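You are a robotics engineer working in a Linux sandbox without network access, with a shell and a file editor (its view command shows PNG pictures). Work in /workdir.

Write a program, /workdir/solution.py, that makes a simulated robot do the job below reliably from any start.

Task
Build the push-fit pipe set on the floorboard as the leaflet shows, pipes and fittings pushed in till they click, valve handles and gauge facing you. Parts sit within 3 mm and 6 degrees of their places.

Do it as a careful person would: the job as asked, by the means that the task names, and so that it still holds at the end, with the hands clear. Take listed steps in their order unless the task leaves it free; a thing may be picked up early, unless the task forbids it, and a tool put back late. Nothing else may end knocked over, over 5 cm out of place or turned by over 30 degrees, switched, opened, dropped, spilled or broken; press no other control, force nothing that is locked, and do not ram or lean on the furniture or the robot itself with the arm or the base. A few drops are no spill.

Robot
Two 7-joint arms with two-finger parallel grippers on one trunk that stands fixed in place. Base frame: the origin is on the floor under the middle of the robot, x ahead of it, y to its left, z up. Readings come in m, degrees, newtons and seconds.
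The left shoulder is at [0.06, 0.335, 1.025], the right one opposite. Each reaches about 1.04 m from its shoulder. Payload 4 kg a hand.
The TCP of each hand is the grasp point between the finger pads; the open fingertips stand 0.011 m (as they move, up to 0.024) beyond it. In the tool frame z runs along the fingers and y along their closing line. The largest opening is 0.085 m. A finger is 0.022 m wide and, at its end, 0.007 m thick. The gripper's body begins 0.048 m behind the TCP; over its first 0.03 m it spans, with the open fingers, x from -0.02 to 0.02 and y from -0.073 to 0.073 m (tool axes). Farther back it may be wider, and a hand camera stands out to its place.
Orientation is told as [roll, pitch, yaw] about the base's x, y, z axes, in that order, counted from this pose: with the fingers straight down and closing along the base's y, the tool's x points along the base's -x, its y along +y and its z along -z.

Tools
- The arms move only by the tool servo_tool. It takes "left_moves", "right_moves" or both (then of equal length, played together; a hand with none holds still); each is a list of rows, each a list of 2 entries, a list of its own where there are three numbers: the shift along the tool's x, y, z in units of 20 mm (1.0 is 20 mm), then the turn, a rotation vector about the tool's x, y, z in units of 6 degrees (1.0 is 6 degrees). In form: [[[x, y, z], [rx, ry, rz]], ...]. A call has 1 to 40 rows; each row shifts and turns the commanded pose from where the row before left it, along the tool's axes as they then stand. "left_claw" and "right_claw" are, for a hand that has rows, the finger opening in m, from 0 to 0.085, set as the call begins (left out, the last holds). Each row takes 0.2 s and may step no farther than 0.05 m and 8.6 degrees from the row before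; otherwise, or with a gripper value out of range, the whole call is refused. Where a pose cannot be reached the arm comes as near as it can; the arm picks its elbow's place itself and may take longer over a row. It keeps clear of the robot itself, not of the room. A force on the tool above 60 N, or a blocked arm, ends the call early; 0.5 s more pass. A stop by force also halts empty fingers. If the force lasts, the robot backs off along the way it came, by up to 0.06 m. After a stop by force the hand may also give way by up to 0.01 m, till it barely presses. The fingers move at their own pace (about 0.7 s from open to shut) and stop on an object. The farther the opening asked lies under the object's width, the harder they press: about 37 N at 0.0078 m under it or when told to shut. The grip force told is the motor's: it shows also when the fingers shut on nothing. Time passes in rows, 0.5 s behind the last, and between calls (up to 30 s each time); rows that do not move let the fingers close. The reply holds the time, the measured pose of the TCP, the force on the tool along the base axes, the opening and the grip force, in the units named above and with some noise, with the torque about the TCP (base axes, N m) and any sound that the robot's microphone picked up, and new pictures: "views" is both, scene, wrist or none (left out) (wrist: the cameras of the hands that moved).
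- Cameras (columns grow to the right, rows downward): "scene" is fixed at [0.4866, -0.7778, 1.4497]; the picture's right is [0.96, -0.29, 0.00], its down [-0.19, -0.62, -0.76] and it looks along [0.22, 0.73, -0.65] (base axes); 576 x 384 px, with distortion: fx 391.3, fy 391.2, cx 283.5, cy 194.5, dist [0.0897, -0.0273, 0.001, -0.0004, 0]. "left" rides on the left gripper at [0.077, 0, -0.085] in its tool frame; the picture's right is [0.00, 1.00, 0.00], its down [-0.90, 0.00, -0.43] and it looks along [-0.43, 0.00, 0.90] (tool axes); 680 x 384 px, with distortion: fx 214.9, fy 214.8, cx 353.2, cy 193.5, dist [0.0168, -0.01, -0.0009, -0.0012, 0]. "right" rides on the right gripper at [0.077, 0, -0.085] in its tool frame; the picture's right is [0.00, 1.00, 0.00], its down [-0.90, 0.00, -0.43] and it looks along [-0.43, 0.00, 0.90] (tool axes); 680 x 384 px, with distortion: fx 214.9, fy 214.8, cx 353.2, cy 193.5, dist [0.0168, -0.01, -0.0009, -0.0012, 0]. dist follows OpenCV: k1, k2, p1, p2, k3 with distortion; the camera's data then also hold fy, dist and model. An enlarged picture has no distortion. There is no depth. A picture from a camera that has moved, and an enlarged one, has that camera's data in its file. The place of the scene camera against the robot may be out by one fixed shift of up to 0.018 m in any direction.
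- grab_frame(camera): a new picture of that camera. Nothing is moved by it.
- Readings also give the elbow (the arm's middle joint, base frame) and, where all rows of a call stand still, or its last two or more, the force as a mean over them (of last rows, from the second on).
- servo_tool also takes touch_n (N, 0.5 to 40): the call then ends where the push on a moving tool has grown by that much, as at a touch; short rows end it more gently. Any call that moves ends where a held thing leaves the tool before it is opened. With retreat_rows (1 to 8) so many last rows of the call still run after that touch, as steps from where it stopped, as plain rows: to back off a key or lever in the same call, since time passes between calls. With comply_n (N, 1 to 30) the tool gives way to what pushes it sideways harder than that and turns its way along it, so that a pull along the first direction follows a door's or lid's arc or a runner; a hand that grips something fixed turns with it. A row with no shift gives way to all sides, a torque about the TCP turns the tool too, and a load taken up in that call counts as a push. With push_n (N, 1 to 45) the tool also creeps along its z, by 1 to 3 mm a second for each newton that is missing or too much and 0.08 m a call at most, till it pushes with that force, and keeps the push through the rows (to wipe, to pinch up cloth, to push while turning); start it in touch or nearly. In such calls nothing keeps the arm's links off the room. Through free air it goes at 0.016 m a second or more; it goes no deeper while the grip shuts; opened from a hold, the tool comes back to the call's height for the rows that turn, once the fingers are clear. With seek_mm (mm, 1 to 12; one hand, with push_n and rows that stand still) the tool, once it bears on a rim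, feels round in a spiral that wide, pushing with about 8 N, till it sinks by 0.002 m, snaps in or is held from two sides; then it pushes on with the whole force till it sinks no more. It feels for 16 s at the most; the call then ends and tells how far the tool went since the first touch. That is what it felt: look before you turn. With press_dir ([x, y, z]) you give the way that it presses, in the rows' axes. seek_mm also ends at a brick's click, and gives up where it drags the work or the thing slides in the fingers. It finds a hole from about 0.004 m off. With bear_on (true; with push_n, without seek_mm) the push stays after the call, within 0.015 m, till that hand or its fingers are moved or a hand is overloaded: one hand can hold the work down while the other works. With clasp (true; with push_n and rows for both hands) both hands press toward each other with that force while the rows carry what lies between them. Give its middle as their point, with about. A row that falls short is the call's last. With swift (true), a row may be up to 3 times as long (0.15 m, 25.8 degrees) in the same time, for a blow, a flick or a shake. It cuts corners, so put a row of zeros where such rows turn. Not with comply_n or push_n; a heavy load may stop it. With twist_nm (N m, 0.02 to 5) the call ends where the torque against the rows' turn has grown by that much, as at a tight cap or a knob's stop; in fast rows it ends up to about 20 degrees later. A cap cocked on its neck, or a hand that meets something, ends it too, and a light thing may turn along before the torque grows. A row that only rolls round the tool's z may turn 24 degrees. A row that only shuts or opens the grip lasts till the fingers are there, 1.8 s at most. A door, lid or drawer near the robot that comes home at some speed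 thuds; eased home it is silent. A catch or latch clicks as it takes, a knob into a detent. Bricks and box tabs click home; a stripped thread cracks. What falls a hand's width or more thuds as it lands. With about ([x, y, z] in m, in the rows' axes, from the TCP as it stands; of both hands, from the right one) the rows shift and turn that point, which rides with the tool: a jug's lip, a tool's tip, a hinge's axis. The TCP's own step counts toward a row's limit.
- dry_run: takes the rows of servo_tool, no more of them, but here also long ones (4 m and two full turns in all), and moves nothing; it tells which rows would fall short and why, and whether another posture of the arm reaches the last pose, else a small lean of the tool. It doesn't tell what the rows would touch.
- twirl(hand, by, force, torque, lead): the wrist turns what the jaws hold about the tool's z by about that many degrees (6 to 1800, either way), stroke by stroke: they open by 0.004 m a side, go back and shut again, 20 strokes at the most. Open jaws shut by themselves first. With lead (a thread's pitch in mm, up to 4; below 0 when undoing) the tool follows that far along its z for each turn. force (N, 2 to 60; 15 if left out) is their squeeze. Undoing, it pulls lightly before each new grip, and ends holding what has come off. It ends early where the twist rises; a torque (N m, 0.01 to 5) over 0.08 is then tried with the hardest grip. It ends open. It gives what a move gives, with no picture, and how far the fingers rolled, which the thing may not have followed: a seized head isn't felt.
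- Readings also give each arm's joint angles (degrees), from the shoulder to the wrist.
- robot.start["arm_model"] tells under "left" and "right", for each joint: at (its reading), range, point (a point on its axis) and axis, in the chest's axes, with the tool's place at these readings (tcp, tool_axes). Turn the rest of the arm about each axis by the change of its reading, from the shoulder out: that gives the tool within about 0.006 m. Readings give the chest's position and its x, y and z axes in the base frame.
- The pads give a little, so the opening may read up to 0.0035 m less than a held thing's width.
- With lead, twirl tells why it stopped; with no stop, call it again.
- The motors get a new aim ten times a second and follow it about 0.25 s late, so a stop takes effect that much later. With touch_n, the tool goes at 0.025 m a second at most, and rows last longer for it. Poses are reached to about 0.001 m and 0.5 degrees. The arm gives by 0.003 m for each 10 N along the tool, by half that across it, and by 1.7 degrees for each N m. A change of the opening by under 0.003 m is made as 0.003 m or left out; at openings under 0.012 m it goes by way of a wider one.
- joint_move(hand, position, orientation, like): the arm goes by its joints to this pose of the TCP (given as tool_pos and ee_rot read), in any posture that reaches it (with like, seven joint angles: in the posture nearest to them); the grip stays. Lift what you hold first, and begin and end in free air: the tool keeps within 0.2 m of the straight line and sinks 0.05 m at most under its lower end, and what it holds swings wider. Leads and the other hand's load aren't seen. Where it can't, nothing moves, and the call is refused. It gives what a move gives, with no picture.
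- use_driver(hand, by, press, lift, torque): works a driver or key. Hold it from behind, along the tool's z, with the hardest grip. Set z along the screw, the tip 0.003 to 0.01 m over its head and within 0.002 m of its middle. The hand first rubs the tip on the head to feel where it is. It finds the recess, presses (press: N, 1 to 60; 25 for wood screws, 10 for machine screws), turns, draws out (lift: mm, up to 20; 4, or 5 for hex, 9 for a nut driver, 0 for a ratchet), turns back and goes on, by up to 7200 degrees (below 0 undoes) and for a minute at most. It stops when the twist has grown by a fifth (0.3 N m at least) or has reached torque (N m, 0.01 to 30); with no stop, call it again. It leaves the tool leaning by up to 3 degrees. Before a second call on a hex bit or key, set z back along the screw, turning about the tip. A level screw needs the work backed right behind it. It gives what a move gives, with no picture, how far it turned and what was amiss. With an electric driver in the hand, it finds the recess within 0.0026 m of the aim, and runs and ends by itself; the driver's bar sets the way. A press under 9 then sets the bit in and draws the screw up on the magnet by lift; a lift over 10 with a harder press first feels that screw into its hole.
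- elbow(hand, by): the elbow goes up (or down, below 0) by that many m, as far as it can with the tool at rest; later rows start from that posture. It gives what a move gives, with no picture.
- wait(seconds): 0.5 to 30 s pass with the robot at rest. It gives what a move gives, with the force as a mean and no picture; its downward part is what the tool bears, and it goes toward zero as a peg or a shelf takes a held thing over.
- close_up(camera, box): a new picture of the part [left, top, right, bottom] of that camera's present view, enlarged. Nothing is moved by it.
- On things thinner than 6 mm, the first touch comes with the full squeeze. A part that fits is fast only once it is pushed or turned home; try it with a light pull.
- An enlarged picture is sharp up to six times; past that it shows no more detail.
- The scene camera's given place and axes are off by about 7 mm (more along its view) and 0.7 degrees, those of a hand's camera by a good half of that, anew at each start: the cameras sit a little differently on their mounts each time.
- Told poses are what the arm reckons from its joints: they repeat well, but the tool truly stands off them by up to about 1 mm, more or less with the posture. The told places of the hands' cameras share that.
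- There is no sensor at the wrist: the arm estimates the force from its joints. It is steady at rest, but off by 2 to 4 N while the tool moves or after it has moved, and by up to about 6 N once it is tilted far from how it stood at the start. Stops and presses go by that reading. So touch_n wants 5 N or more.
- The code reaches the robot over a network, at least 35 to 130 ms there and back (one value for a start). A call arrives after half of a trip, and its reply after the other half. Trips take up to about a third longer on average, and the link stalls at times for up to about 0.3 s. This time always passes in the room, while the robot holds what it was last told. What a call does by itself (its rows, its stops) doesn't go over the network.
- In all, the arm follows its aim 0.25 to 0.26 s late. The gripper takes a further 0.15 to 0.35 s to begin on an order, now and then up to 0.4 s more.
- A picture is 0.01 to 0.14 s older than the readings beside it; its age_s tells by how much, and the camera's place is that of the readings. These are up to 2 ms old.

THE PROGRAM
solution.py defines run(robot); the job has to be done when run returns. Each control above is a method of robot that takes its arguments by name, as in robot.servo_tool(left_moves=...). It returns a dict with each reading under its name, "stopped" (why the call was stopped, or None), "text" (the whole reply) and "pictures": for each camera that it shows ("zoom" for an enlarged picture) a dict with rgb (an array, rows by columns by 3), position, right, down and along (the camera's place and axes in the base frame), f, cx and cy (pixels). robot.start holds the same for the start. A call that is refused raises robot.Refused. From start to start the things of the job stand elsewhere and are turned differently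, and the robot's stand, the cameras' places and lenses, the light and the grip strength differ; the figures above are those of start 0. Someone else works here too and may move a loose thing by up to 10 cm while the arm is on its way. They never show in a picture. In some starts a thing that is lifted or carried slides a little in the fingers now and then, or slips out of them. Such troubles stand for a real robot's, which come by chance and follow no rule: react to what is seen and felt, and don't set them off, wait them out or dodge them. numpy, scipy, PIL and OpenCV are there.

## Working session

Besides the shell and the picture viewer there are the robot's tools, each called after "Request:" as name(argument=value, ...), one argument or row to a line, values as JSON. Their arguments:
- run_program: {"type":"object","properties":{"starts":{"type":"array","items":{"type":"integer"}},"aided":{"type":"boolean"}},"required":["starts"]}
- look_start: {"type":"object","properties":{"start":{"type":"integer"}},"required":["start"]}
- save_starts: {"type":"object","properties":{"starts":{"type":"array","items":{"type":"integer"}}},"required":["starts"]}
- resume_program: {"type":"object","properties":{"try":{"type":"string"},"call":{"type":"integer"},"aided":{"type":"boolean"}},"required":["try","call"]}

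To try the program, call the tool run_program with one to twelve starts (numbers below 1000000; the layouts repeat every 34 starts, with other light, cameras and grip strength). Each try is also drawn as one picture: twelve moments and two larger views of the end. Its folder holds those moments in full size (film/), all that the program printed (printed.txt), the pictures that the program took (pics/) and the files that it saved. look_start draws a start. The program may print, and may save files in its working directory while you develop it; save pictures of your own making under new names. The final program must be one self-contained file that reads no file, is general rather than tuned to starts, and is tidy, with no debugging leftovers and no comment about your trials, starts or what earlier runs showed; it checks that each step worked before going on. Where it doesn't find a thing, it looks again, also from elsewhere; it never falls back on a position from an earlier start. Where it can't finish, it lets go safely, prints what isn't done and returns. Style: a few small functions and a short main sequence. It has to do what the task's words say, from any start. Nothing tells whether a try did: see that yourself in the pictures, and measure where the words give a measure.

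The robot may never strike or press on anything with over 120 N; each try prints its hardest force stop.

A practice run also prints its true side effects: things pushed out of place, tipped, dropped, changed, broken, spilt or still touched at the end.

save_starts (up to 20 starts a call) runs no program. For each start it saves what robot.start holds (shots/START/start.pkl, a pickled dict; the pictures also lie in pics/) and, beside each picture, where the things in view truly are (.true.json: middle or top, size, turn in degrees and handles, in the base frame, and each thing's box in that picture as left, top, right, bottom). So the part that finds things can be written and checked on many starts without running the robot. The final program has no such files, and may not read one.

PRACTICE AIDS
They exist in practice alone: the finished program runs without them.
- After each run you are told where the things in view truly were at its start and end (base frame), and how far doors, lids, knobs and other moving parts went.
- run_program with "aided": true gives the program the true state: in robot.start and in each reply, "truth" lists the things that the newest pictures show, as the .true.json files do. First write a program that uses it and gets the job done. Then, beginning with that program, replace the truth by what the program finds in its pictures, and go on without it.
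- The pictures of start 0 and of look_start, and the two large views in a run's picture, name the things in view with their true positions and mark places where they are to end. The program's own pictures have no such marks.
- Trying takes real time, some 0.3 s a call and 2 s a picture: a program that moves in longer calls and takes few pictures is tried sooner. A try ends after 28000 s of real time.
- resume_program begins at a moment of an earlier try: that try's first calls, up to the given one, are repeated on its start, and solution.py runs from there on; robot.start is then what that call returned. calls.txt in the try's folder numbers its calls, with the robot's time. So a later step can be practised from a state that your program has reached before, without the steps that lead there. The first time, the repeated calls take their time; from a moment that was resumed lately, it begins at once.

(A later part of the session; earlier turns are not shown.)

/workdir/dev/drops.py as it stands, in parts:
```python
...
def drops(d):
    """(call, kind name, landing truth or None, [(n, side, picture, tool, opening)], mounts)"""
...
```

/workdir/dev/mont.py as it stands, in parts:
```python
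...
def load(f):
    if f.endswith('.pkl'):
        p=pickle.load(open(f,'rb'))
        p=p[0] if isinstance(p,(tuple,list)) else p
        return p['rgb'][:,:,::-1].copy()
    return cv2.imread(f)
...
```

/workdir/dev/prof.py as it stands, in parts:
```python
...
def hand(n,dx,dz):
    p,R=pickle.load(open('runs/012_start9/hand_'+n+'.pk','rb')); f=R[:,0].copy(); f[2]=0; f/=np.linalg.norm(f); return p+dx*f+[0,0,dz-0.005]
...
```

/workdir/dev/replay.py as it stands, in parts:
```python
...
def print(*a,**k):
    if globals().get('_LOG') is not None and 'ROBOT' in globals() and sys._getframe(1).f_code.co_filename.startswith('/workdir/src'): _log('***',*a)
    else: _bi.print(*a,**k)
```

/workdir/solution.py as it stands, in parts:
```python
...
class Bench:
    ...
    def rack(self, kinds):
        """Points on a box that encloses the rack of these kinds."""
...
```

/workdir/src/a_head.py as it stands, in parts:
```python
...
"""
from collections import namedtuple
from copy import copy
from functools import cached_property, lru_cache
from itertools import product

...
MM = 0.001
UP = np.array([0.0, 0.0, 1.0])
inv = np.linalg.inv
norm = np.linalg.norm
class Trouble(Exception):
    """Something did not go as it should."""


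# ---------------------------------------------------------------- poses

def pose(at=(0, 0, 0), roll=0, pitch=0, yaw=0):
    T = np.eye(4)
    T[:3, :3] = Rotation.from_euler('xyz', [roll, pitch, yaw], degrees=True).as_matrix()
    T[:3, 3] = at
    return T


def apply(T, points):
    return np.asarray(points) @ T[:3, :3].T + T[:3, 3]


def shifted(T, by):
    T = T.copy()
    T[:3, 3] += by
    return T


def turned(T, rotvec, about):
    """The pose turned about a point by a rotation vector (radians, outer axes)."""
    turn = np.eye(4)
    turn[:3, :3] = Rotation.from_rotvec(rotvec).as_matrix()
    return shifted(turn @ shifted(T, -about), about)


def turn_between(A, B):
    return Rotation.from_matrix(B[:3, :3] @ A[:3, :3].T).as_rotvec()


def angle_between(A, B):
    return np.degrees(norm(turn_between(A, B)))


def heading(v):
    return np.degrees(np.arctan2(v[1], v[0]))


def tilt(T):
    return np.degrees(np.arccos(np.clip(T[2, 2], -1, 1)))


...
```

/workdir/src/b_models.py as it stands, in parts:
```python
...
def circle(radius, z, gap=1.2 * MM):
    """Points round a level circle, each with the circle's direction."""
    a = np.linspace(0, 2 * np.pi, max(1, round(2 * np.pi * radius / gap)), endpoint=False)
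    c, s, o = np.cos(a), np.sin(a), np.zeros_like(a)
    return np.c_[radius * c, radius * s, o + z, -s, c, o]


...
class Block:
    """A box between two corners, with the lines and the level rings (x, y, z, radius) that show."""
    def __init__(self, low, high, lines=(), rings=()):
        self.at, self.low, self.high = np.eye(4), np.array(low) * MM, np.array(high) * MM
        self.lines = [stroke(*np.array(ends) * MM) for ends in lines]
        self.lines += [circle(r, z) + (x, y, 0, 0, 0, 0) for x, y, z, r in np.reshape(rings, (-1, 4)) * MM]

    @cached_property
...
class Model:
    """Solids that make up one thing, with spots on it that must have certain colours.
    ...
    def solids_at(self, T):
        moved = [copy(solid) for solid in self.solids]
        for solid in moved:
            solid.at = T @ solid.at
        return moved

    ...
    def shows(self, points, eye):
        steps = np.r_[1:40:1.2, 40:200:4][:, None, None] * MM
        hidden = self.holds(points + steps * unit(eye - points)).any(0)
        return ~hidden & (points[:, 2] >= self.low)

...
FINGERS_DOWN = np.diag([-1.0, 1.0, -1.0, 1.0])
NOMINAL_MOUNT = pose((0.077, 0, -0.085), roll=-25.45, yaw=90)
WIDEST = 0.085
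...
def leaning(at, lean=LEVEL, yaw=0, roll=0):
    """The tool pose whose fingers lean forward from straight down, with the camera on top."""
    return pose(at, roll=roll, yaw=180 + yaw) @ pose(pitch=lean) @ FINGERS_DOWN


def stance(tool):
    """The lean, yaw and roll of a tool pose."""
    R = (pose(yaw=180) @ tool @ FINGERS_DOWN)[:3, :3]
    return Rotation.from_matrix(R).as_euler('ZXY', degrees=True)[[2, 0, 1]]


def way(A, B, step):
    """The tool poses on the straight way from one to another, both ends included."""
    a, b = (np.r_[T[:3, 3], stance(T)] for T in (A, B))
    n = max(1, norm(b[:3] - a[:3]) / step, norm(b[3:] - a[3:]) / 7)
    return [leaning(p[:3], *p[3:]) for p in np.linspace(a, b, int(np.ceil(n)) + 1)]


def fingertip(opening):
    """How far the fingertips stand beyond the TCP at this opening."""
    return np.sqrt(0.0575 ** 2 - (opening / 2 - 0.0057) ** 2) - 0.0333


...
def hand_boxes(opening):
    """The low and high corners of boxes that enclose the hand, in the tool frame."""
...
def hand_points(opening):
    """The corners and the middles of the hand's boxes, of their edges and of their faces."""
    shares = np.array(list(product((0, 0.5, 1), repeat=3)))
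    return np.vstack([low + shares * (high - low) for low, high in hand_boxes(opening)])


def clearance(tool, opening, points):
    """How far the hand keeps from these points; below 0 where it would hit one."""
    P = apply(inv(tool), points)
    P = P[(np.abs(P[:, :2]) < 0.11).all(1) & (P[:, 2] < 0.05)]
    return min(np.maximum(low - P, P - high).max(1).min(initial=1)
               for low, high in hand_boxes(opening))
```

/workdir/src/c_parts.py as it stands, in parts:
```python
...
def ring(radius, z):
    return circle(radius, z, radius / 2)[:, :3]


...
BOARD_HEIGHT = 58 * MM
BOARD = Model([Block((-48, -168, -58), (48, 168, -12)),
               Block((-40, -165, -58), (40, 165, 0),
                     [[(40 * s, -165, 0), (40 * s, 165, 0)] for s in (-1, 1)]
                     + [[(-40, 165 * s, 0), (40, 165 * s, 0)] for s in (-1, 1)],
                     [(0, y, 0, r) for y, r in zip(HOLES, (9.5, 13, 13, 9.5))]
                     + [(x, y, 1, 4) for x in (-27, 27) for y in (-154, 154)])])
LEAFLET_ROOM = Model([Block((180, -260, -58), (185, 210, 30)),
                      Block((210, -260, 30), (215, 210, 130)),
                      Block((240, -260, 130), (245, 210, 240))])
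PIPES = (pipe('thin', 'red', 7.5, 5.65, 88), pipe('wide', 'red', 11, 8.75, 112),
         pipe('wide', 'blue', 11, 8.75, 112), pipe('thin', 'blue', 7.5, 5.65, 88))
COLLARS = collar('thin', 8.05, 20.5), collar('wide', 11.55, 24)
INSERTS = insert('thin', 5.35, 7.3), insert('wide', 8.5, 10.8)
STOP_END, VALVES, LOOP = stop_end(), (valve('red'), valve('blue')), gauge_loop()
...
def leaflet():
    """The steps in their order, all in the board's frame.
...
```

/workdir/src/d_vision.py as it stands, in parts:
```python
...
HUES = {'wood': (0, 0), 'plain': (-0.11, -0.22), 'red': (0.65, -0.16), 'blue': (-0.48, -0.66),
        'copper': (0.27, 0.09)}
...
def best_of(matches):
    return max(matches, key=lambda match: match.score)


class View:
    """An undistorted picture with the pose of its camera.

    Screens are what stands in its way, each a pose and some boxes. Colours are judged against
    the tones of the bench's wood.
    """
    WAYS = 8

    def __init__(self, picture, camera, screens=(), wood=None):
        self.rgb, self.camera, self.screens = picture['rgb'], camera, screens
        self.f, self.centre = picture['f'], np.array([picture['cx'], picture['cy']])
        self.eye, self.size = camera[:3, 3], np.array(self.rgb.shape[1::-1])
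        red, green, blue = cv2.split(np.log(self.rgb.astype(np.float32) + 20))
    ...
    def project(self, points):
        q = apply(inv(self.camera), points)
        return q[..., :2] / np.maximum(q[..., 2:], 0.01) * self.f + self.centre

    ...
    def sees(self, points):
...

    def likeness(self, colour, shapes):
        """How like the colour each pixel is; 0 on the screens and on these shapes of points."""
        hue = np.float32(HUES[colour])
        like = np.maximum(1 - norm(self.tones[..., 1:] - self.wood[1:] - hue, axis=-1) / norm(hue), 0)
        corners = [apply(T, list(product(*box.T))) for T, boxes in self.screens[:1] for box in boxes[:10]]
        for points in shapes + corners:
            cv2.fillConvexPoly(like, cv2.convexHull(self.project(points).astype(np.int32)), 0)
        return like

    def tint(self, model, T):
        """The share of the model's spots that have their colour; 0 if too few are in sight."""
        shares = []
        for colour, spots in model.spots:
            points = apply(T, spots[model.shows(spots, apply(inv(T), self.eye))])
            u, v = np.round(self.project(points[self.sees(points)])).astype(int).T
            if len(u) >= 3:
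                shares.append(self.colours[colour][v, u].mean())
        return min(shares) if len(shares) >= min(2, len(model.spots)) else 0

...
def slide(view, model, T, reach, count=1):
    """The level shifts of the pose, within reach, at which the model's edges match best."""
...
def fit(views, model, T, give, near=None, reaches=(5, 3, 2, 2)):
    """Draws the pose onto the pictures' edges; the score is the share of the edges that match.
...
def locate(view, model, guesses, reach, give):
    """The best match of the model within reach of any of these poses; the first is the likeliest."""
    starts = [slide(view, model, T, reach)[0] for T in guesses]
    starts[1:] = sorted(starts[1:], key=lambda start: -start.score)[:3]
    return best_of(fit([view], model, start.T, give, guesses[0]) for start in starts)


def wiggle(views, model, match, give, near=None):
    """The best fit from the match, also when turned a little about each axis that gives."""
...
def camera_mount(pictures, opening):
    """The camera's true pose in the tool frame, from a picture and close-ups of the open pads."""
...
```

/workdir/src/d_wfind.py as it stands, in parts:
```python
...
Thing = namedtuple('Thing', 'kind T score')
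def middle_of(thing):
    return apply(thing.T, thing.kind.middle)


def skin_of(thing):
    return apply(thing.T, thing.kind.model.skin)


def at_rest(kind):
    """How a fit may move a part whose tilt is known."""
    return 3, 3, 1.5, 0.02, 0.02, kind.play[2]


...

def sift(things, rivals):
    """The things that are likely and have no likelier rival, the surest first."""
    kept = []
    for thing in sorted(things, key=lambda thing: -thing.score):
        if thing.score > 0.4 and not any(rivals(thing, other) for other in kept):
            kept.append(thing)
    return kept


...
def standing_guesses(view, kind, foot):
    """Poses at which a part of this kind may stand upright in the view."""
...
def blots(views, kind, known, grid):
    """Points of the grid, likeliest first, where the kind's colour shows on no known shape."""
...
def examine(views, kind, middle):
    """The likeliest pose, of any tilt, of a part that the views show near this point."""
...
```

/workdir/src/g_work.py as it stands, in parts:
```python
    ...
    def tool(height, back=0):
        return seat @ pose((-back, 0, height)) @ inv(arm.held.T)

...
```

View /workdir/start0/pics/000_scene.png

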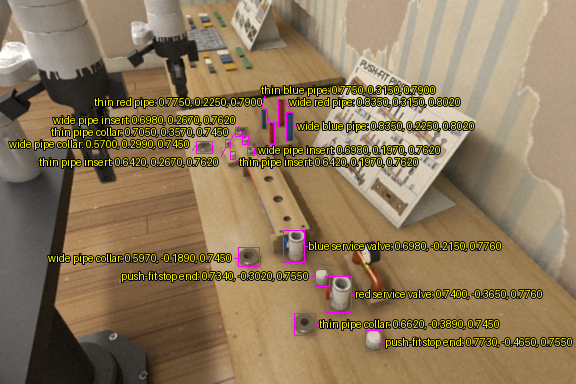

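```bash
cd /workdir && cat > src/e_arm.py <<'EOF'


# ---------------------------------------------------------------- an arm

STILL = [[0, 0, 0], [0, 0, 0]]


def rows_between(A, B, step):
    """The rows that take the tool straight from one pose to another."""
    poses = way(A, B, step)
    moves = [inv(before) @ after for before, after in zip(poses, poses[1:])]
    return [[(D[:3, 3] / 0.02).tolist(), (np.degrees(turn_between(np.eye(4), D)) / 6).tolist()]
            for D in moves]


class Arm:
    """One arm with its hand and camera.

    held is the thing in the hand, in the tool frame; parted is where the last one left the
    hand; balked are the poses at which the arm has had trouble.
    """

    def __init__(self, robot, side):
        start = robot.start
        self.robot, self.side, self.outward = robot, side, 1 if side == 'left' else -1
        self.shoulder = (np.array(start['arm_model'][side]['point'][1]) @ start['chest axes']
                         + start['chest position'])
        self.lens, self.mount = start['pictures'][side], NOMINAL_MOUNT
        self.screens, self.wood = [], None
        self.held, self.parted, self.clicked, self.balked = None, None, False, []
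        self.read(start)

    def read(self, reply):
        side = self.side
        self.tool = pose(reply[f'{side}_tool_pos'], *reply[f'{side}_ee_rot']) @ FINGERS_DOWN
        self.opening, self.joints = reply[f'{side}_grip_width'], reply[f'{side}_joint angles']
        self.stopped = reply['stopped']
        self.clicked |= 'snap' in reply['text']

    def call(self, control, **arguments):
        try:
            return getattr(self.robot, control)(**arguments)
        except self.robot.Refused as refusal:
            raise Trouble(f'{control} was refused: {refusal}') from refusal

    def balk(self, goal, why):
        self.balked.append(goal)
        raise Trouble(f'the {self.side} hand {why}')

    @property
    def part(self):
        """The pose of the held part in the base frame."""
        return self.tool @ self.held.T

    @property
    def wound_up(self):
        return min(self.joints[1], self.joints[5]) < 5 or max(np.abs(self.joints[::2])) > 90

    def unwind(self):
        """Takes the plain posture, with the elbow up, where the tool stands."""
        turn = Rotation.from_matrix((self.tool @ FINGERS_DOWN)[:3, :3])
        with tolerated():
            self.read(self.call('joint_move', hand=self.side, position=self.tool[:3, 3].tolist(),
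                                orientation=turn.as_euler('xyz', degrees=True).tolist(),
                                like=[0, 20, 0, 95, 0, 40, 0]))

    def servo(self, rows, claw=None, **how):
        if claw is not None:
            how[f'{self.side}_claw'] = float(np.clip(claw, 0, WIDEST))
        self.read(self.call('servo_tool', **{f'{self.side}_moves': rows}, **how))
        if self.held and (self.opening < self.held.kind.width - 8 * MM
                          or 'left the tool' in str(self.stopped)):
            name, self.parted, self.held = self.held.kind.name, self.tool[:3, 3], None
            raise Trouble(f'the {name} slipped out of the fingers')

    def move(self, goal, step=0.035, **how):
        """Goes straight to the pose, through free air."""
        rows = rows_between(self.tool, goal, step) + [STILL] * 2
        for i in range(0, len(rows), 40):
            self.servo(rows[i:i + 40], **how)
            if self.stopped:
                self.balk(goal, f'was stopped: {self.stopped}')
        if norm(self.tool[:3, 3] - goal[:3, 3]) > 0.01 or angle_between(self.tool, goal) > 6:
            self.balk(goal, f'does not reach {np.round(goal[:3, 3], 2)}')

    def rise(self, by):
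        self.move(shifted(self.tool, UP * by), step=0.02)

    def feel(self, goal):
        """Goes slowly towards the pose till it touches something: how far it stays short."""
        self.servo(rows_between(self.tool, goal, 0.005)[:40], touch_n=8)
        return norm(self.tool[:3, 3] - goal[:3, 3])

    def press(self, *forces):
        """Presses straight down, giving way sideways, with one force after the other.

        It eases off at a click or after the last.
        """
        down = (-self.tool[2, :3]).tolist()
        for force in forces:
            if not self.clicked:
                self.servo([STILL] * 10, push_n=force, comply_n=3, press_dir=down)
        self.servo([STILL] * 5, push_n=1, comply_n=2, press_dir=down)

    def set_fingers(self, opening):
        if self.held:
            self.parted, self.held = self.tool[:3, 3], None
        self.servo([STILL], claw=opening)

    def picture(self, point, size):
        """An enlarged picture round the point that is so many m high."""
        q = apply(inv(self.tool @ self.mount), point)
        full, f = np.array(self.lens['rgb'].shape[1::-1]), self.lens['f']
        half = full / 2 * np.clip(f * size / q[2] / full[1], 1 / 6, 1)
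        middle = np.clip(q[:2] / q[2] * f + (self.lens['cx'], self.lens['cy']), half, full - half)
        box = np.round(np.r_[middle - half, middle + half]).astype(int).tolist()
        return self.call('close_up', camera=self.side, box=box)['pictures']['zoom']

    def look(self, point, size):
        screens = [(self.tool, hand_boxes(self.opening)), *self.screens]
        return View(self.picture(point, size), self.tool @ self.mount, screens, self.wood)

    def wake(self):
        """Brings the camera on top, over the bench, and finds how it sits on the hand."""
        goal = leaning((0.6, 0.3 * self.outward, max(self.tool[2, 3], 1.0)))
        joints = self.robot.start['arm_model'][self.side]
        wound = joints['at'][-1] * np.dot(joints['axis'][-1], joints['tool_axes'][2])
        roll = (heading(goal[:3, 0] @ self.tool[:3, :3]) + wound + 180) % 360 - 180 - wound
        self.servo([[[0, 0, 0], [0, 0, roll / 6 / 16]]] * 16, claw=WIDEST)
        for back in (0, 0.03, -0.03):
            self.move(shifted(goal, (-back, 0, 0)))
            pictures = [self.picture(apply(self.tool, (0, y, -0.006)), size)
                        for y, size in ((0, 1), (-0.04, 0.046), (0.04, 0.046))]
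            score, mount = camera_mount(pictures, self.opening)
            if score > 0.5:
                self.mount = mount
                return
        raise Trouble(f'the {self.side} camera does not show its own fingers')
EOF
python - <<'EOF'
import re
p='/workdir/src/a_head.py'; s=open(p).read()
s=s.replace("from collections import namedtuple\n","from collections import namedtuple\nfrom contextlib import contextmanager\n")
s=s.replace('''    """Something did not go as it should."""
''','''    """Something did not go as it should."""


@contextmanager
def tolerated():
    """Tells of a trouble and goes on."""
    try:
        yield
    except Trouble as trouble:
        print(trouble)
''')
open(p,'w').write(s)
EOF
grep -rh "left the tool" runs/02*/printed.txt | head -3; python - <<'EOF'
exec(open('/workdir/dev/lib.py').read().split('np.set_printoptions')[0].split('\n')[0]); import numpy as np
D=pickle.load(open('/workdir/dev/drops.pk','rb'))
for d in D:
    t=d['truth']
    if t: print(d['s'],d['n'],d['name'],np.round(t[0],3),round(t[2]),end=' | ')
EOF
```

```text
34 49 thin red pipe [0.705 0.153 0.748] 90 | 34 72 wide red pipe [0.836 0.314 0.802] 0 | 34 93 wide blue pipe [0.797 0.315 0.779] 90 | 34 116 thin blue pipe [0.775 0.315 0.79 ] 0 | 34 138 thin collar [0.704 0.358 0.745] 0 | 34 162 wide collar [ 0.595 -0.187  0.745] 0 | 34 185 wide collar [0.568 0.294 0.745] 0 | 34 209 thin collar [ 0.66  -0.408  0.745] 180 | 34 232 thin insert [0.649 0.212 0.762] 85 | 34 256 wide insert [0.739 0.205 0.754] 180 | 34 280 wide insert [0.675 0.308 0.75 ] 84 | 35 235 thin insert [0.715 0.163 0.746] 85 | 35 259 wide insert [0.694 0.201 0.763] 47 | 35 288 thin insert [0.642 0.267 0.762] 0 | 35 312 stop end [ 0.522 -0.24   0.755] 0 | 35 333 stop end [ 0.733 -0.466  0.754] 90 |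 35 356 red valve [ 0.713 -0.263  0.755] 90 | 35 379 blue valve [ 0.819 -0.207  0.755] 90 | 36 235 thin insert [0.642 0.267 0.762] 0 | 36 258 wide insert [0.703 0.201 0.763] 63 | 36 280 wide insert [0.697 0.263 0.762] 57 | 36 319 stop end [ 0.682 -0.298  0.755] 0 | 36 343 stop end [ 0.716 -0.266  0.755] 180 | 36 366 red valve [ 0.772 -0.314  0.776] 0 | 37 137 thin collar [0.579 0.279 0.745] 0 | 37 161 wide collar [ 0.562 -0.187  0.745] 0 | 37 184 wide collar [0.754 0.39  0.745] 0 | 37 208 thin collar [ 0.637 -0.267  0.745] 0 | 37 231 thin insert [0.599 0.201 0.746] 85 | 37 256 wide insert [0.673 0.074 0.812] 0 | 37 278 wide insert [0.632 0.219 0.77 ] 180 | 37 354 stop end [ 0.559 -0.298  0.755] 0 | 37 377 stop end [ 0.582 -0.31   0.755] 180 | 37 402 red valve [ 0.877 -0.155  0.755] 90 | 38 138 thin collar [0.702 0.326 0.745] 0 | 38 162 wide collar [ 0.623 -0.177  0.745] 0 | 38 185 wide collar [0.624 0.331 0.745] 0 | 38 210 thin collar [ 0.643 -0.292  0.745] 0 | 38 233 thin insert [0.645 0.194 0.762] 32 | 38 256 wide insert [0.703 0.202 0.763] 72 | 38 280 wide insert [0.648 0.063 0.75 ] 84 | 38 302 thin insert [0.641 0.238 0.77 ] 180 | 38 327 stop end [ 0.698 -0.263  0.754] 90 | 38 349 stop end [ 0.55  -0.406  0.755] 0 | 38 374 red valve [ 0.598 -0.043  0.755] 90 | 38 398 blue valve [ 0.825 -0.162  0.756] 90 | 39 137 thin collar [0.639 0.325 0.745] 0 | 39 161 wide collar [0.617 0.366 0.745] 0 | 39 186 wide collar [ 0.622 -0.246  0.745] 0 | 39 209 thin collar [ 0.704 -0.384  0.761] 90 | 39 232 thin insert [0.643 0.205 0.761] 82 | 39 256 wide insert [0.66  0.183 0.766] 84 | 39 294 thin insert [0.639 0.266 0.763] 24 | 39 319 stop end [ 0.671 -0.139  0.813] 180 | 39 340 stop end [ 0.671 -0.139  0.813] 180 | 39 379 blue valve [ 0.828 -0.157  0.755] 90 | 
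```

```bash
cd /workdir && python - <<'EOF'
import glob,pickle,collections,re
C=collections.Counter()
for d in sorted(glob.glob('runs/021*'))[:10]:
    with open(d+'/rec.pk','rb') as f:
        while True:
            try: name,k,r=pickle.load(f)
            except Exception: break
            if r.get('stopped'): C[re.sub(r'[\d.]+','#',r['stopped'])]+=1
            m=re.search(r'heard.*',r.get('text',''))
            if m: C['H '+re.sub(r'[\d.]+','#',m.group(0))]+=1
for k,v in C.most_common(): print(v,k[:200])
EOF
cat runs/021_start0/log.txt | sed -n 1,40p
```

```text
89 H heard: snap
16 stopped in row # (right hand): the force on the tool changed by as much as was asked; the commanded pose now lies on the row's line, as far along as the tool got
9 stopped in row # (left hand): the force on the tool changed by as much as was asked; the commanded pose now lies on the row's line, as far along as the tool got
1 stopped in row # (right hand): the held thing left the tool; the commanded pose is now the measured one
1 stopped in row # (left hand): the held thing left the tool; the commanded pose is now the measured one
1 H heard: thud
   5 mount 0.99 d[-3.  -2.2 -7.9] r[-0.2 -0.5  0. ]
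  10 mount 0.99 d[ 1.5 -0.1 -3.8] r[ 0.1  0.2 -0.1]
  35 thin red pipe at [776. 225. 746.] score 0.68 tilt 1: left cost 0.6 lean 25 yaw -0
  38    fetch    0.89 d[-0.5 -0.   0.1] r[ 0.1  0.3 -0. ]
  40    feel short 0.5  F[ 0.   2.  -1.7] 
  41    fingers 14.8
  46    inspect  0.78 d[-0.5  0.2  0.2] r[ 0.2  0.4 -0. ]
  47    aim      0.97 d[ 0.1 -0.3 -0.6] r[-0.  0. -0.]
  50    feel short 4.9  F[-1.3  2.4  4.3] foot[705.5  87.7 765.7]
  51    press 26 clicks 1 F[-2.4  2.4 25.6] foot[706.4  87.7 764.5] 
  52    press 1 clicks 1 F[3.5 0.8 2.3] foot[706.3  87.8 764.5] 
  53    fingers 27.5
  55    verify   0.88 d[ 0.2 -0.2  0.6] r[-0.1 -0.   0. ]
  58 wide red pipe at [836. 315. 746.] score 0.90 tilt 1: left cost 0.1 lean 25 yaw 0
  60    fetch    0.84 d[-1.2 -0.2  0.1] r[-0.1  0.4  0. ]
  62    feel short 0.5  F[ 0.1  1.4 -1.4] 
  63    fingers 21.9
  68    inspect  0.76 d[-0.4 -0.5 -0.1] r[-0.3  0.2  0. ]
  69    aim      0.92 d[ 0.  -0.5 -0.8] r[-0.  0. -0.]
  72    feel short 4.7  F[-1.8  2.2  5.1] foot[705.4  12.6 765.3]
  73    press 26 clicks 1 F[-3.6  3.9 25.2] foot[707.2  12.1 764.1] 
  74    press 1 clicks 1 F[ 2.1 -0.3  3. ] foot[706.5  12.3 764.1] 
  75    fingers 34.8
  77    verify   0.88 d[-0.   0.3  0.6] r[-0.1 -0.   0. ]
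  80 wide blue pipe at [837. 225. 746.] score 0.87 tilt 1: left cost 0.7 lean 25 yaw -0
  82    fetch    0.89 d[-2.1 -0.2  0. ] r[ 0.   0.7 -0. ]
  84    feel short 0.6  F[0.5 1.5 0.4] 
  85    fingers 21.9
  90    inspect  0.79 d[0.3 0.2 0. ] r[ 0.1 -0.1  0. ]
  91    aim      0.97 d[ 0.  -0.6 -0.6] r[ 0.  0. -0.]
  94    feel short 4.5  F[0.  2.5 3.8] foot[704.7 -73.7 765.3]
  95    press 26 clicks 1 F[-3.6  4.1 25.2] foot[705.5 -73.1 763.8] 
  96    press 1 clicks 1 F[ 3.1 -0.8  3. ] foot[704.9 -73.1 763.8] 
  97    fingers 34.8
  99    verify   0.92 d[-0.2  0.1  0.2] r[-0.1  0.1 -0. ]
 102 thin blue pipe at [776. 315. 746.] score 0.74 tilt 1: left cost 0.5 lean 35 yaw -0
 104    fetch    0.93 d[ 0.3 -0.6 -0.1] r[-0.4 -0.3  0. ]
 106    feel short 1.1  F[ 0.4  1.1 -0.5] 
 107    fingers 14.8
 112    inspect  0.85 d[-1.4  0.2  0.3] r[0.2 0.9 0. ]
```

```bash
cd /workdir && cat > src/f_bench.py <<'EOF'


# ---------------------------------------------------------------- the bench

OVERHEAD = 0.33  # the camera's height over the bench when it looks for parts
EITHER_SIDE = (-0.03, 0.06), (-0.09, -0.06)
DEPTH = 0.18  # how far the bench is free behind the board's middle


def find_board(arms):
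    """The pose of the board's top, from the whole pictures of both hands."""
    for shift in ((0, 0, 0), (0.03, 0, 0.06), (-0.05, 0, -0.03)):
        views = []
        for arm in arms:
            arm.move(shifted(arm.tool, shift))
            views.append(arm.look(apply(arm.tool @ arm.mount, UP), 9))
        x, y, height = views[0].eye
        starts = [slide(views[0], BOARD, pose((x + 0.1, y, height - depth), yaw=yaw), 1)[0]
                  for depth in np.geomspace(0.22, 0.48, 24) for yaw in range(-12, 13, 3)]
        score, T = best_of(fit(views, BOARD, start.T, (20, 20, 20, 0.01, 0.01, 5))
                           for start in sorted(starts, key=lambda start: -start.score)[:4])
        if score > 0.4:
            return T
    raise Trouble('the floorboard is not in sight')


def cells(points):
    """The places of these points on a map of the room that has a cell for each square cm."""
    return tuple(np.clip(np.round(points[:, :2] / 0.01).astype(int) + (0, 100), 0, 199).T)


class Bench:
    """What is known of the board, of the parts built on it and of the loose parts.

    Parts of the upset kinds may have fallen over.
    """

    def __init__(self, arms, steps):
        self.arms, self.steps, self.board = arms, steps, find_board(arms)
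        self.built, self.loose, self.racks, self.upset = [], [], [], set()
        views = self.tour((0, 0))
        self.board = fit(views, BOARD, self.board, (5, 5, 5, 0.01, 0.01, 1)).T
        for view in views:
            self.notice(view)
        self.racks = [rack for kinds in (PIPES, INSERTS, (LOOP,)) for rack in self.racks_of(kinds)]
        for arm in arms:
            arm.screens = [(self.board, BOARD.solids[1].core)]
            arm.screens += [(np.eye(4), rack.core) for rack in self.racks]

    @property
    def top(self):
        return self.board[2, 3] - BOARD_HEIGHT

    @property
    def wanted(self):
        return [step.kind for step in self.steps[len(self.built):]]

    @property
    def build(self):
        """The board with the parts on it, as one model in the base frame."""
        parts = [solid for thing in self.built for solid in thing.kind.model.solids_at(thing.T)]
        return Model(BOARD.solids_at(self.board) + parts)

    def racks_of(self, kinds):
        """The box that encloses the rack of these kinds, if they have been seen."""
        count = sum(kind in kinds for kind in self.wanted)
        skins = [skin_of(thing) for thing in self.loose if thing.kind in kinds][:count]
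        if skins:
            low, high = np.vstack(skins).min(0) - 0.012, np.vstack(skins).max(0) + 0.012
            low[2], high[2] = self.top, self.top + kinds[0].raised + kinds[0].sunk
            yield Block(low / MM, high / MM)

    def obstacles(self):
        return np.vstack([self.build.skin, apply(self.board, LEAFLET_ROOM.skin),
                          *(rack.skin for rack in self.racks), *map(skin_of, self.loose)])

    def hop(self, arm, goal, **how):
        """Takes the hand up, across over all that is in between, and down to the pose."""
        points, relief = self.obstacles(), np.full((200, 200), self.top)
        np.maximum.at(relief, cells(points), points[:, 2])
        relief = cv2.dilate(relief, np.ones((9, 9), np.uint8))
        load = np.vstack([hand_points(arm.opening)] + ([skin_of(arm.held)] if arm.held else []))
        height = 0.018 + max((relief[cells(apply(T, load))] - load @ T[2, :3]).max()
                             for T in way(arm.tool, goal, 0.02))
        if height > arm.tool[2, 3] + 0.005:
            arm.rise(height - arm.tool[2, 3])
        if height > goal[2, 3] + 0.005:
            arm.move(shifted(goal, UP * (height - goal[2, 3])), **how)
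        arm.move(goal, **how)

    def park(self, arm):
        goal = leaning((0.6, 0.42 * arm.outward, self.top + 0.32))
        if norm(arm.tool[:3, 3] - goal[:3, 3]) > 0.02 or angle_between(arm.tool, goal) > 10:
            self.hop(arm, goal)
            if arm.wound_up:
                arm.unwind()

    def travel(self, arm, goal, **how):
        """Gets the other arm out of the way and takes this one to the pose."""
        self.park(next(other for other in self.arms if other is not arm))
        self.hop(arm, goal, **how)

    def overlook(self, point, offset=(-0.06, 0), size=0.3):
        """A view of the point, from high above a place that is so far off it."""
        arm = min(self.arms, key=lambda arm: norm(arm.shoulder - point))
        if arm.wound_up:
            self.park(arm)
        x, y = point[:2] + offset
        eye = np.clip(x, *self.board[0, 3] + (-0.2, 0.06)), y, self.top + OVERHEAD
        tool = leaning((0, 0, 0))
        self.travel(arm, shifted(tool, eye - apply(tool, arm.mount[:3, 3])), claw=WIDEST)
        view = arm.look(point, size)
        arm.wood = view.wood
        return view

    def tour(self, offset):
        """Views of the whole bench on both sides of the board."""
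        middle = np.r_[self.board[:2, 3] + offset, self.top]
        return [self.overlook(middle + (x, y * arm.outward, 0), (-0.08, 0)) for arm in self.arms
                for x, y in ((-0.06, 0.42), (0.1, 0.42), (0.1, 0.2), (-0.06, 0.2))]

    def standing(self, view, kind):
        """The loose parts of this kind that stand in the view."""
        model, build = kind.model.above(kind.sunk), self.build
        for guess in standing_guesses(view, kind, self.top + kind.raised):
            crown = apply(guess, ring(kind.width / 2, kind.height))
            if (guess[0, 3] < self.board[0, 3] + DEPTH and view.tint(model, guess) > 0.2
                    and build.shows(crown, view.eye).mean() > 0.7):
                reach = 0.012 if kind is LOOP else 0.004
                score, T = locate(view, model, [guess], reach, at_rest(kind, 20))
                yield Thing(kind, T, score * min(1, view.tint(model, T) / 0.7))

    def notice(self, view):
        """Brings the list of loose parts up to date: those of them that the view shows."""
        def top(thing):
            return apply(thing.T, UP * thing.kind.height)

        def faded(thing):
            in_sight = view.sees(np.array([middle_of(thing), top(thing)])).all()
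            return thing._replace(score=thing.score * (0.85 if in_sight else 1))

        seen = [thing for kind in dict.fromkeys(self.wanted) for thing in self.standing(view, kind)]
        seen = sift(seen, lambda a, b: norm(view.project(top(a)) - view.project(top(b))) < 8)
        self.loose = sift(seen + [faded(thing) for thing in self.loose], overlap)
        return [thing for thing in seen if any(same(thing, other) for other in self.loose)]

    def forget(self, thing):
        self.loose = [other for other in self.loose if not same(thing, other)]

    def study(self, kind, point):
        """The loose part of this kind, if any, that two close looks show at this point."""
        views = [self.overlook(point, offset, 0.1 + 0.8 * kind.size) for offset in EITHER_SIDE]
        thing = examine(views, kind, point)
        built = any(norm(middle_of(other) - middle_of(thing)) < 0.008 for other in self.built)
        if thing.score > 0.5 and not built:
            self.forget(thing)
            self.loose.append(thing)
            yield thing

    def comb(self, kind, views, near):
        """The parts of this kind that are found where the views show its colour."""
        axes = np.arange(-0.21, DEPTH, 0.004), np.arange(-0.62, 0.62, 0.004), np.r_[-52:40:7] * MM
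        grid = apply(self.board, np.stack(np.meshgrid(*axes, indexing='ij'), -1))
        known = [apply(self.board, LEAFLET_ROOM.skin), *map(skin_of, self.loose + self.built)]
        likely = sorted(islice(blots(views, kind, known, grid), 15),
                        key=lambda blot: (0.15 + norm((blot[0] - near)[:2])) / blot[1])
        for point, _ in likely[:5]:
            yield from self.study(kind, point)

    def hunt(self, kind, point):
        """The parts of this kind, fallen over or not, that have newly come near this point."""
        point = np.r_[point[:2], self.top]
        yield from self.comb(kind, [self.overlook(point, side, 0.4) for side in EITHER_SIDE], point)

    def search(self, kind, near):
        """Looks ever wider for loose parts of this kind, by choice those near this point."""
        def ranked(things):
            return sorted((thing for thing in things if thing.kind is kind), key=lambda thing:
                          0.3 * norm(middle_of(thing) - near) - min(thing.score, 0.7))

        for arm in self.arms:
            point, arm.parted = arm.parted, None
            if point is not None:
                self.upset.add(kind)
                yield from self.hunt(kind, point)
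        for offset in (None, (0, 0), (0.04, 0.07), (-0.04, -0.07)):
            views = self.tour(offset) if offset else []
            for view in views:
                self.notice(view)
            for known in ranked(self.loose):
                for thing in ranked(self.notice(self.overlook(known.T[:3, 3]))):
                    yield from self.study(kind, middle_of(thing)) if kind in self.upset else [thing]
                self.forget(known)
                yield from self.hunt(kind, middle_of(known))
            if views:
                yield from self.comb(kind, views, near)
EOF
cat > src/g_plan.py <<'EOF'


# ---------------------------------------------------------------- choosing a grasp

LEEWAY = 0.016  # how much wider than a part the fingers open
LEANS = 25, 35, 45, 15, 55, 5
HEADINGS = sorted(range(-90, 91, 15), key=abs)

Plan = namedtuple('Plan', 'cost arm T grasp direct', defaults=[False])


def cheapest(plans, extra):
    """The plan that costs least, with an extra cost that is reckoned only where it may matter."""
    best = Plan(np.inf, None, None, None)
    for plan in sorted(plans, key=lambda plan: plan.cost):
        if plan.cost < best.cost:
            best = min(best, plan._replace(cost=plan.cost + extra(plan)), key=lambda plan: plan.cost)
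    return best


def over(value, limit=0):
    return max(0, value - limit)


def strain(arm, tool):
    """Grows where the arm, coming down to this pose, is stretched, folded or twisted."""
    lean, yaw, roll = stance(tool)
    wrist = apply(tool, (0, 0, -0.31)) - arm.shoulder
    reach = over(max(norm(wrist), norm(wrist + UP * 0.1)), 0.69) + over(0.3, norm(wrist))
    balks = sum(norm(T[:3, 3] - tool[:3, 3]) < 0.15 and angle_between(T, tool) < 20
                for T in arm.balked)
    return (reach / 0.004 + abs(yaw) / 30 + over(abs(yaw), 105) + abs(roll) / 8
            + over(lean, 70) + over(-40, lean) + over(0, lean) / 15 + 4 * balks)


def cramp(bench, points, tool, kind, margin):
    """Grows where the open hand, coming down to this pose, gets near the bench or the points."""
    opening = kind.width + LEEWAY
    lowest = apply(tool, hand_points(opening))[:, 2].min()
    points = points[(points[:, 2] > lowest) & (norm(points - tool[:3, 3], axis=1) < 0.33)]
    room = min(clearance(shifted(tool, UP * up), opening, points) for up in (0, 0.01, 0.02, 0.04))
    return (over(margin, room) + 4 * over(0.002, room) + 5 * over(bench.top + 0.001, lowest)) / MM


def seating(bench, arm, step, grasp):
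    """The best of the poses that the part may have in its seat, when it is held by this grasp."""
    kind, points = step.kind, bench.build.skin
    poses = [bench.board @ step.seat @ pose(yaw=yaw) for yaw in HEADINGS[:1 if kind.faces else 7]]
    return cheapest((Plan(strain(arm, T @ grasp), arm, T, grasp) for T in poses), lambda plan:
                    cramp(bench, points, shifted(plan.T, UP * kind.drop) @ grasp, kind, 0.004))


def spins(T):
    """Turns round a part's axis, beginning with one at which the pads close level."""
    return heading(T[2, :3] + (0.01, 0, 0)) + np.arange(0, 360, 15)


def direct_plans(bench, step, thing):
    """The ways to take a standing part such that it can be fitted as it is held."""
    kind = thing.kind
    yaws = (0, -30, 30) if kind in VALVES else (0,)
    for arm, lean, grip, yaw in product(bench.arms, LEANS, kind.grips, yaws):
        tool = leaning((0, 0, 0), lean)
        corner = apply(tool, (-0.011, 0, fingertip(kind.width)))
        grasp = pose(yaw=yaw) @ shifted(tool, ((lean - 40) / 5 * MM, 0, grip) - corner)
        cost = (0.4 * LEANS.index(lean) + 1.5 * (grip > kind.grips[0])
                + 5 * abs(arm.shoulder[1] - thing.T[1, 3]) + seating(bench, arm, step, grasp).cost)
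        for spin in [0] if kind.faces else spins(thing.T):
            T = thing.T @ pose(yaw=spin)
            yield Plan(cost + strain(arm, T @ grasp), arm, T, grasp, direct=True)


def resting_poses(kind, grasp):
    """The turns in which a part so held may be put down, each with the work that it leaves."""
    square = pose(yaw=-90 - heading(grasp[:3, 1]))
    for tip, yaw in product(range(-70, 71, 10) if kind in COLLARS else (0, -90, 90), HEADINGS):
        R = pose(yaw=yaw) @ pose(pitch=tip) @ square
        if kind in COLLARS:
            yield abs(tip) / 10, R
        elif tip:
            yield 10 + abs(heading(-R[:3, 2])) / 10, R
        else:
            yield kind.faces * over(abs(heading(R[:3, 0])), 30) / 10, R


def rescue_plans(bench, thing):
    """The ways to take a part of any tilt, in order to put it down better."""
    kind, T = thing.kind, thing.T
    holds = [kind.model.pivot, kind.middle, 2 * kind.middle - kind.model.pivot]
    for spin, lean in product((0, 180) if kind is LOOP else spins(T), range(-180, 180, 10)):
        turn = pose(yaw=spin) @ leaning((0, 0, 0), lean)
        if (np.abs(stance(T @ turn) - (15, 0, 0)) > (55, 105, 25)).any():
            continue
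        pad = np.array([0, 0, fingertip(kind.width) - 0.012])
        to_corner = np.array([-0.011 * np.sign((T @ turn)[2, 0]), 0, 0.012])
        for arm in bench.arms:
            spot = apply(bench.board, (-0.1, 0.25 * arm.outward, -0.03))
            left = min(work + strain(arm, shifted(R @ turn, spot))
                       for work, R in resting_poses(kind, turn))
            left += 5 * abs(arm.shoulder[1] - T[1, 3])
            for (i, hold), share in product(enumerate(holds[:1 if kind is LOOP else 3]),
                                            (0, 0.4, 0.6, 0.75)):
                grasp = shifted(turn, hold - apply(turn, pad + share * to_corner))
                yield Plan(8 + left + i + 4 * share + strain(arm, T @ grasp), arm, T, grasp)


def plan_for(bench, step, thing):
    """The arm and the grasp with which the thing is best taken."""
    def extra(plan):
        return cramp(bench, points, plan.T @ plan.grasp, thing.kind, 0.007)

    points = bench.obstacles()
    best = cheapest(direct_plans(bench, step, thing) if tilt(thing.T) < 30 else [], extra)
    return best if best.cost < 15 else cheapest([best, *rescue_plans(bench, thing)], extra)


def resting_place(bench, arm):
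    """The pose, on a free spot of the bench, in which the held part is best put down."""
    kind, grasp, points, plans = arm.held.kind, inv(arm.held.T), bench.obstacles(), []
    spots = apply(bench.board, [(x, y * arm.outward, 0.001 - BOARD_HEIGHT)
                                for x in (-0.11, -0.07, -0.02) for y in np.arange(0, 0.5, 0.06)])
    crowding = [over(0.06 + kind.size / 2, norm(points[:, :2] - spot[:2], axis=1).min()) / 0.003
                for spot in spots]
    for work, R in resting_poses(kind, grasp):
        foot = apply(R, kind.model.skin)[:, 2].min()
        fall = over(foot, apply(R @ grasp, hand_points(kind.width))[:, 2].min() - 0.002)
        for spot, crowd in zip(spots, crowding):
            T = shifted(R, spot - apply(R, kind.middle) * (1, 1, 0) + UP * (fall - foot))
            plans.append(Plan(work + crowd + fall / 0.003 + strain(arm, T @ grasp), arm, T, grasp))
    return cheapest(plans, lambda plan: cramp(bench, points, plan.T @ grasp, kind, 0.015)).T
EOF
cat > src/h_work.py <<'EOF'


# ---------------------------------------------------------------- handling a part

def headroom(kind, T, tool):
    """How far the hand must rise for its fingertips to be well over the part at the pose T."""
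    return (apply(T, kind.model.skin)[:, 2].max() + 0.015
            - apply(tool, hand_points(kind.width))[:, 2].min())


def measure(arm, kind, T, hidden, give):
    """The match of a part that should be at the pose T, right under the hand."""
    model = kind.model.above(hidden)
    view = arm.look(apply(T, model.pivot), 0.12 if kind is LOOP else 0.075)
    guesses = [shifted(T, UP * up * MM) for up in (0, -4, 4, 8, 12)]
    return wiggle([view], model, locate(view, model, guesses, 0.005, give), give, T)


def pick(bench, kind, plan):
    """Takes a last look at the part, closes the fingers on it and lifts it."""
    _, arm, T, grasp, _ = plan
    above = UP * headroom(kind, T, T @ grasp)
    bench.travel(arm, shifted(T @ grasp, above), claw=kind.width + LEEWAY)
    score, T = measure(arm, kind, T, kind.sunk * (tilt(T) < 30), at_rest(kind, 3))
    if score < 0.45:
        arm.balk(plan.T @ grasp, f'does not see the {kind.name} where it was')
    arm.move(shifted(T @ grasp, above))
    if arm.feel(T @ grasp) > 0.004:
        arm.balk(T @ grasp, f'met something on its way to the {kind.name}')
    arm.set_fingers(0)
    if not -0.007 < arm.opening - kind.width < 0.004:
        arm.set_fingers(kind.width + LEEWAY)
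        arm.balk(T @ grasp, f'missed the {kind.name}')
    bench.forget(Thing(kind, T, score))
    held = inv(arm.tool) @ T
    arm.held = Thing(kind, shifted(held, apply(held, kind.model.pivot) * (0, -1, 0)), score)
    out = T[:3, 2] if tilt(T) < 35 else UP
    arm.move(shifted(arm.tool, out * (kind.sunk + 0.01)), step=0.007)


def inspect(arm):
    """Measures how the part sits in the fingers, where it may have slid."""
    kind, T = arm.held.kind, arm.part
    pivot, give = apply(T, kind.model.pivot), (3, 0.3, 2, *kind.play)
    view = arm.look(pivot, 0.1 if kind is LOOP else 0.025 + kind.width)
    guesses = [shifted(turned(T, arm.tool[:3, 1] * np.radians(tip), pivot), UP * up * MM)
               for tip in (0, -7, 7, -14, 14) for up in (0, -4, -8, -12, 4)]
    score, T = wiggle([view], kind.model, locate(view, kind.model, guesses, 0.005, give), give, T)
    if score < 0.35:
        arm.balk(arm.tool, f'does not see the {kind.name} clearly in its fingers')
    arm.held = Thing(kind, inv(arm.tool) @ T, score)


def let_go(arm, kind, T):
    """Opens the fingers and draws the hand up, clear of the part at the pose T."""
    arm.set_fingers(kind.width + LEEWAY - 0.003)
    arm.rise(headroom(kind, T, arm.tool))


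def set_down(bench, arm):
    """Puts the held part on the bench, as nearly upright as the hand can bring it."""
    kind, T = arm.held.kind, resting_place(bench, arm)
    bench.travel(arm, shifted(T, UP * 0.025) @ inv(arm.held.T))
    with tolerated():
        inspect(arm)
    arm.move(shifted(T, UP * 0.012) @ inv(arm.held.T))
    arm.feel(shifted(T, UP * -0.004) @ inv(arm.held.T))
    let_go(arm, kind, T)


# ---------------------------------------------------------------- fitting a part

def aim(bench, arm, step, seat):
    """The seat's pose, set right by a look at the mouth that the part is to enter."""
    wide = step.kind is LOOP or step.host is BOARD
    view = arm.look(apply(seat, UP * step.depth), 0.1 if wide else 0.06)
    score, T = locate(view, step.host, [bench.board], 0.004, (3, 3, 0.3, 0.01, 0.01, 0.05))
    if score < 0.4:
        arm.balk(arm.tool, f'does not see the place for the {step.kind.name} clearly')
    return T @ inv(bench.board) @ seat


def enter(arm, step, seat):
    """Brings the held part over the mouth, down into it and home."""
    def tool(height):
        return seat @ pose(UP * height) @ inv(arm.held.T)

    kind = step.kind
    arm.move(tool(step.depth + 0.015))
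    inspect(arm)
    arm.move(tool(step.depth + 0.004), step=0.006)
    short = arm.feel(tool(kind.drop - 0.003 * kind.clicks))
    if short > step.depth - kind.drop - 0.006:
        arm.balk(arm.tool, f'did not get the {kind.name} in')
    if kind.clicks:
        arm.press(26, 32, 40)
    elif short > 0.003:
        arm.press(8)


def press_on(bench, arm, kind, T):
    """Pushes a part that stands too high with the tips of the half-shut fingers."""
    opening, tool = 0.55 * kind.width, leaning((0, 0, 0), 30)
    corner = apply(tool, (-0.008, 0, fingertip(opening)))
    tool = shifted(tool, apply(T, UP * kind.height) - corner)
    bench.travel(arm, shifted(tool, UP * 0.015), claw=opening)
    arm.feel(shifted(tool, UP * -0.008))
    arm.press(*((26, 32, 40) if kind.clicks else (10,)))
    arm.move(shifted(arm.tool, UP * 0.035), claw=kind.width + LEEWAY)


def settle(bench, arm, step, seat):
    """Makes sure that the part, now let go, is home."""
    kind = step.kind
    for _ in range(3):
        score, T = measure(arm, kind, seat, step.depth * (kind.sunk > 0), at_rest(kind, 3, 5))
        if arm.clicked or (score > 0.45 and not kind.clicks and T[2, 3] < seat[2, 3] + 0.003):
            return
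        if score > 0.45:
            press_on(bench, arm, kind, T)
        else:
            arm.move(shifted(arm.tool, (-0.01, 0, 0.015)))
    raise Trouble(f'the {kind.name} is not home')


def place(bench, arm, step):
    """Fits the held part in its seat and lets go of it."""
    seat = seating(bench, arm, step, inv(arm.held.T)).T
    bench.travel(arm, seat @ pose((-0.045, 0, step.depth + 0.02)) @ inv(arm.held.T))
    inspect(arm)
    seat, arm.clicked = aim(bench, arm, step, seat), False
    try:
        enter(arm, step, seat)
    except Trouble as trouble:
        if arm.held and not arm.clicked:
            raise
        print(trouble)
    let_go(arm, step.kind, seat)
    settle(bench, arm, step, seat)
    bench.built.append(Thing(step.kind, bench.board @ step.seat, 1))
    arm.parted = None


# ---------------------------------------------------------------- the job

def build(bench, step):
    """Does one step of the leaflet, and tries again where something goes wrong."""
    tries = 0
    for arm in bench.arms:
        arm.balked = []
    for _ in range(15):
        arm = next((arm for arm in bench.arms if arm.held), None)
        with tolerated():
            if not arm:
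                thing = next(bench.search(step.kind, apply(bench.board, step.seat[:3, 3])), None)
                if not thing:
                    break
                plan = plan_for(bench, step, thing)
                arm, tries = plan.arm, 3 * plan.direct
                pick(bench, step.kind, plan)
            elif arm.wound_up:
                bench.park(arm)
            tries -= 1
            if tries >= 0:
                place(bench, arm, step)
                return
            set_down(bench, arm)
    raise Trouble(f'the {step.kind.name} could not be fitted')


def withdraw(bench):
    """Puts down what a hand still holds and takes both hands away from the work."""
    for arm in bench.arms:
        with tolerated():
            if arm.held:
                set_down(bench, arm)
        with tolerated():
            bench.park(arm)


def run(robot):
    arms, steps, bench = [Arm(robot, side) for side in ('left', 'right')], leaflet(), None
    with tolerated():
        for arm in arms:
            arm.wake()
        bench = Bench(arms, steps)
        for step in steps:
            build(bench, step)
    if bench:
        withdraw(bench)
    missing = [step.kind.name for step in steps[len(bench.built) if bench else 0:]]
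    print('not fitted: ' + ', '.join(missing) if missing else 'the pipe set is built')
EOF
rm src/g_work.py
python - <<'EOF'
p='/workdir/src/a_head.py'; s=open(p).read()
s=s.replace("from itertools import product","from itertools import islice, product"); open(p,'w').write(s)
p='/workdir/src/b_models.py'; s=open(p).read()
s=s.replace('''        self.lines += [circle(r, z) + (x, y, 0, 0, 0, 0) for x, y, z, r in np.reshape(rings, (-1, 4)) * MM]
''','''        self.lines += [circle(r * MM, z * MM) + np.r_[x, y, 0, 0, 0, 0] * MM for x, y, z, r in rings]
        self.core = np.array([(self.low + 2.5 * MM, self.high - 2.5 * MM)])
''')
open(p,'w').write(s)
p='/workdir/src/d_vision.py'; s=open(p).read()
old=s[s.index("    def likeness"):s.index("    def tint")]
new='''    def likeness(self, colour, shapes):
        """How like the colour each pixel is; 0 on the fingers and on these shapes of points."""
        hue = np.float32(HUES[colour])
        like = np.maximum(1 - norm(self.tones[..., 1:] - self.wood[1:] - hue, axis=-1) / norm(hue), 0)
        tool, boxes = self.screens[0]
        fingers = [apply(tool, list(product(*box.T))) for box in boxes if box[0, 2] > -0.07]
        for points in shapes + fingers:
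            cv2.fillConvexPoly(like, cv2.convexHull(self.project(points).astype(np.int32)), 0)
        return like

'''
s=s.replace(old,new).replace("Screens are what stands in its way, each a pose and some boxes. Colours are judged against\n    the tones of the bench's wood.","Screens are what stands in its way, the hand first, each a pose and some boxes. Colours are\n    judged against the tones of the bench's wood.")
open(p,'w').write(s)
p='/workdir/src/d_wfind.py'; s=open(p).read()
old=s[s.index("def at_rest"):s.index("def sift")]
new='''def at_rest(kind, sideways, up=1.5):
    """How a fit may move a part whose tilt is known."""
    return sideways, sideways, up, 0.02, 0.02, kind.play[2]


def overlap(a, b):
    return norm((middle_of(a) - middle_of(b))[:2]) < 0.4 * (a.kind.width + b.kind.width)


def same(a, b):
    return a.kind is b.kind and overlap(a, b)


'''
s=s.replace(old,new)
open(p,'w').write(s)
EOF
python -c "
exec(open('/workdir/dev/lib.py').read())"
```

```text
(no output)
```

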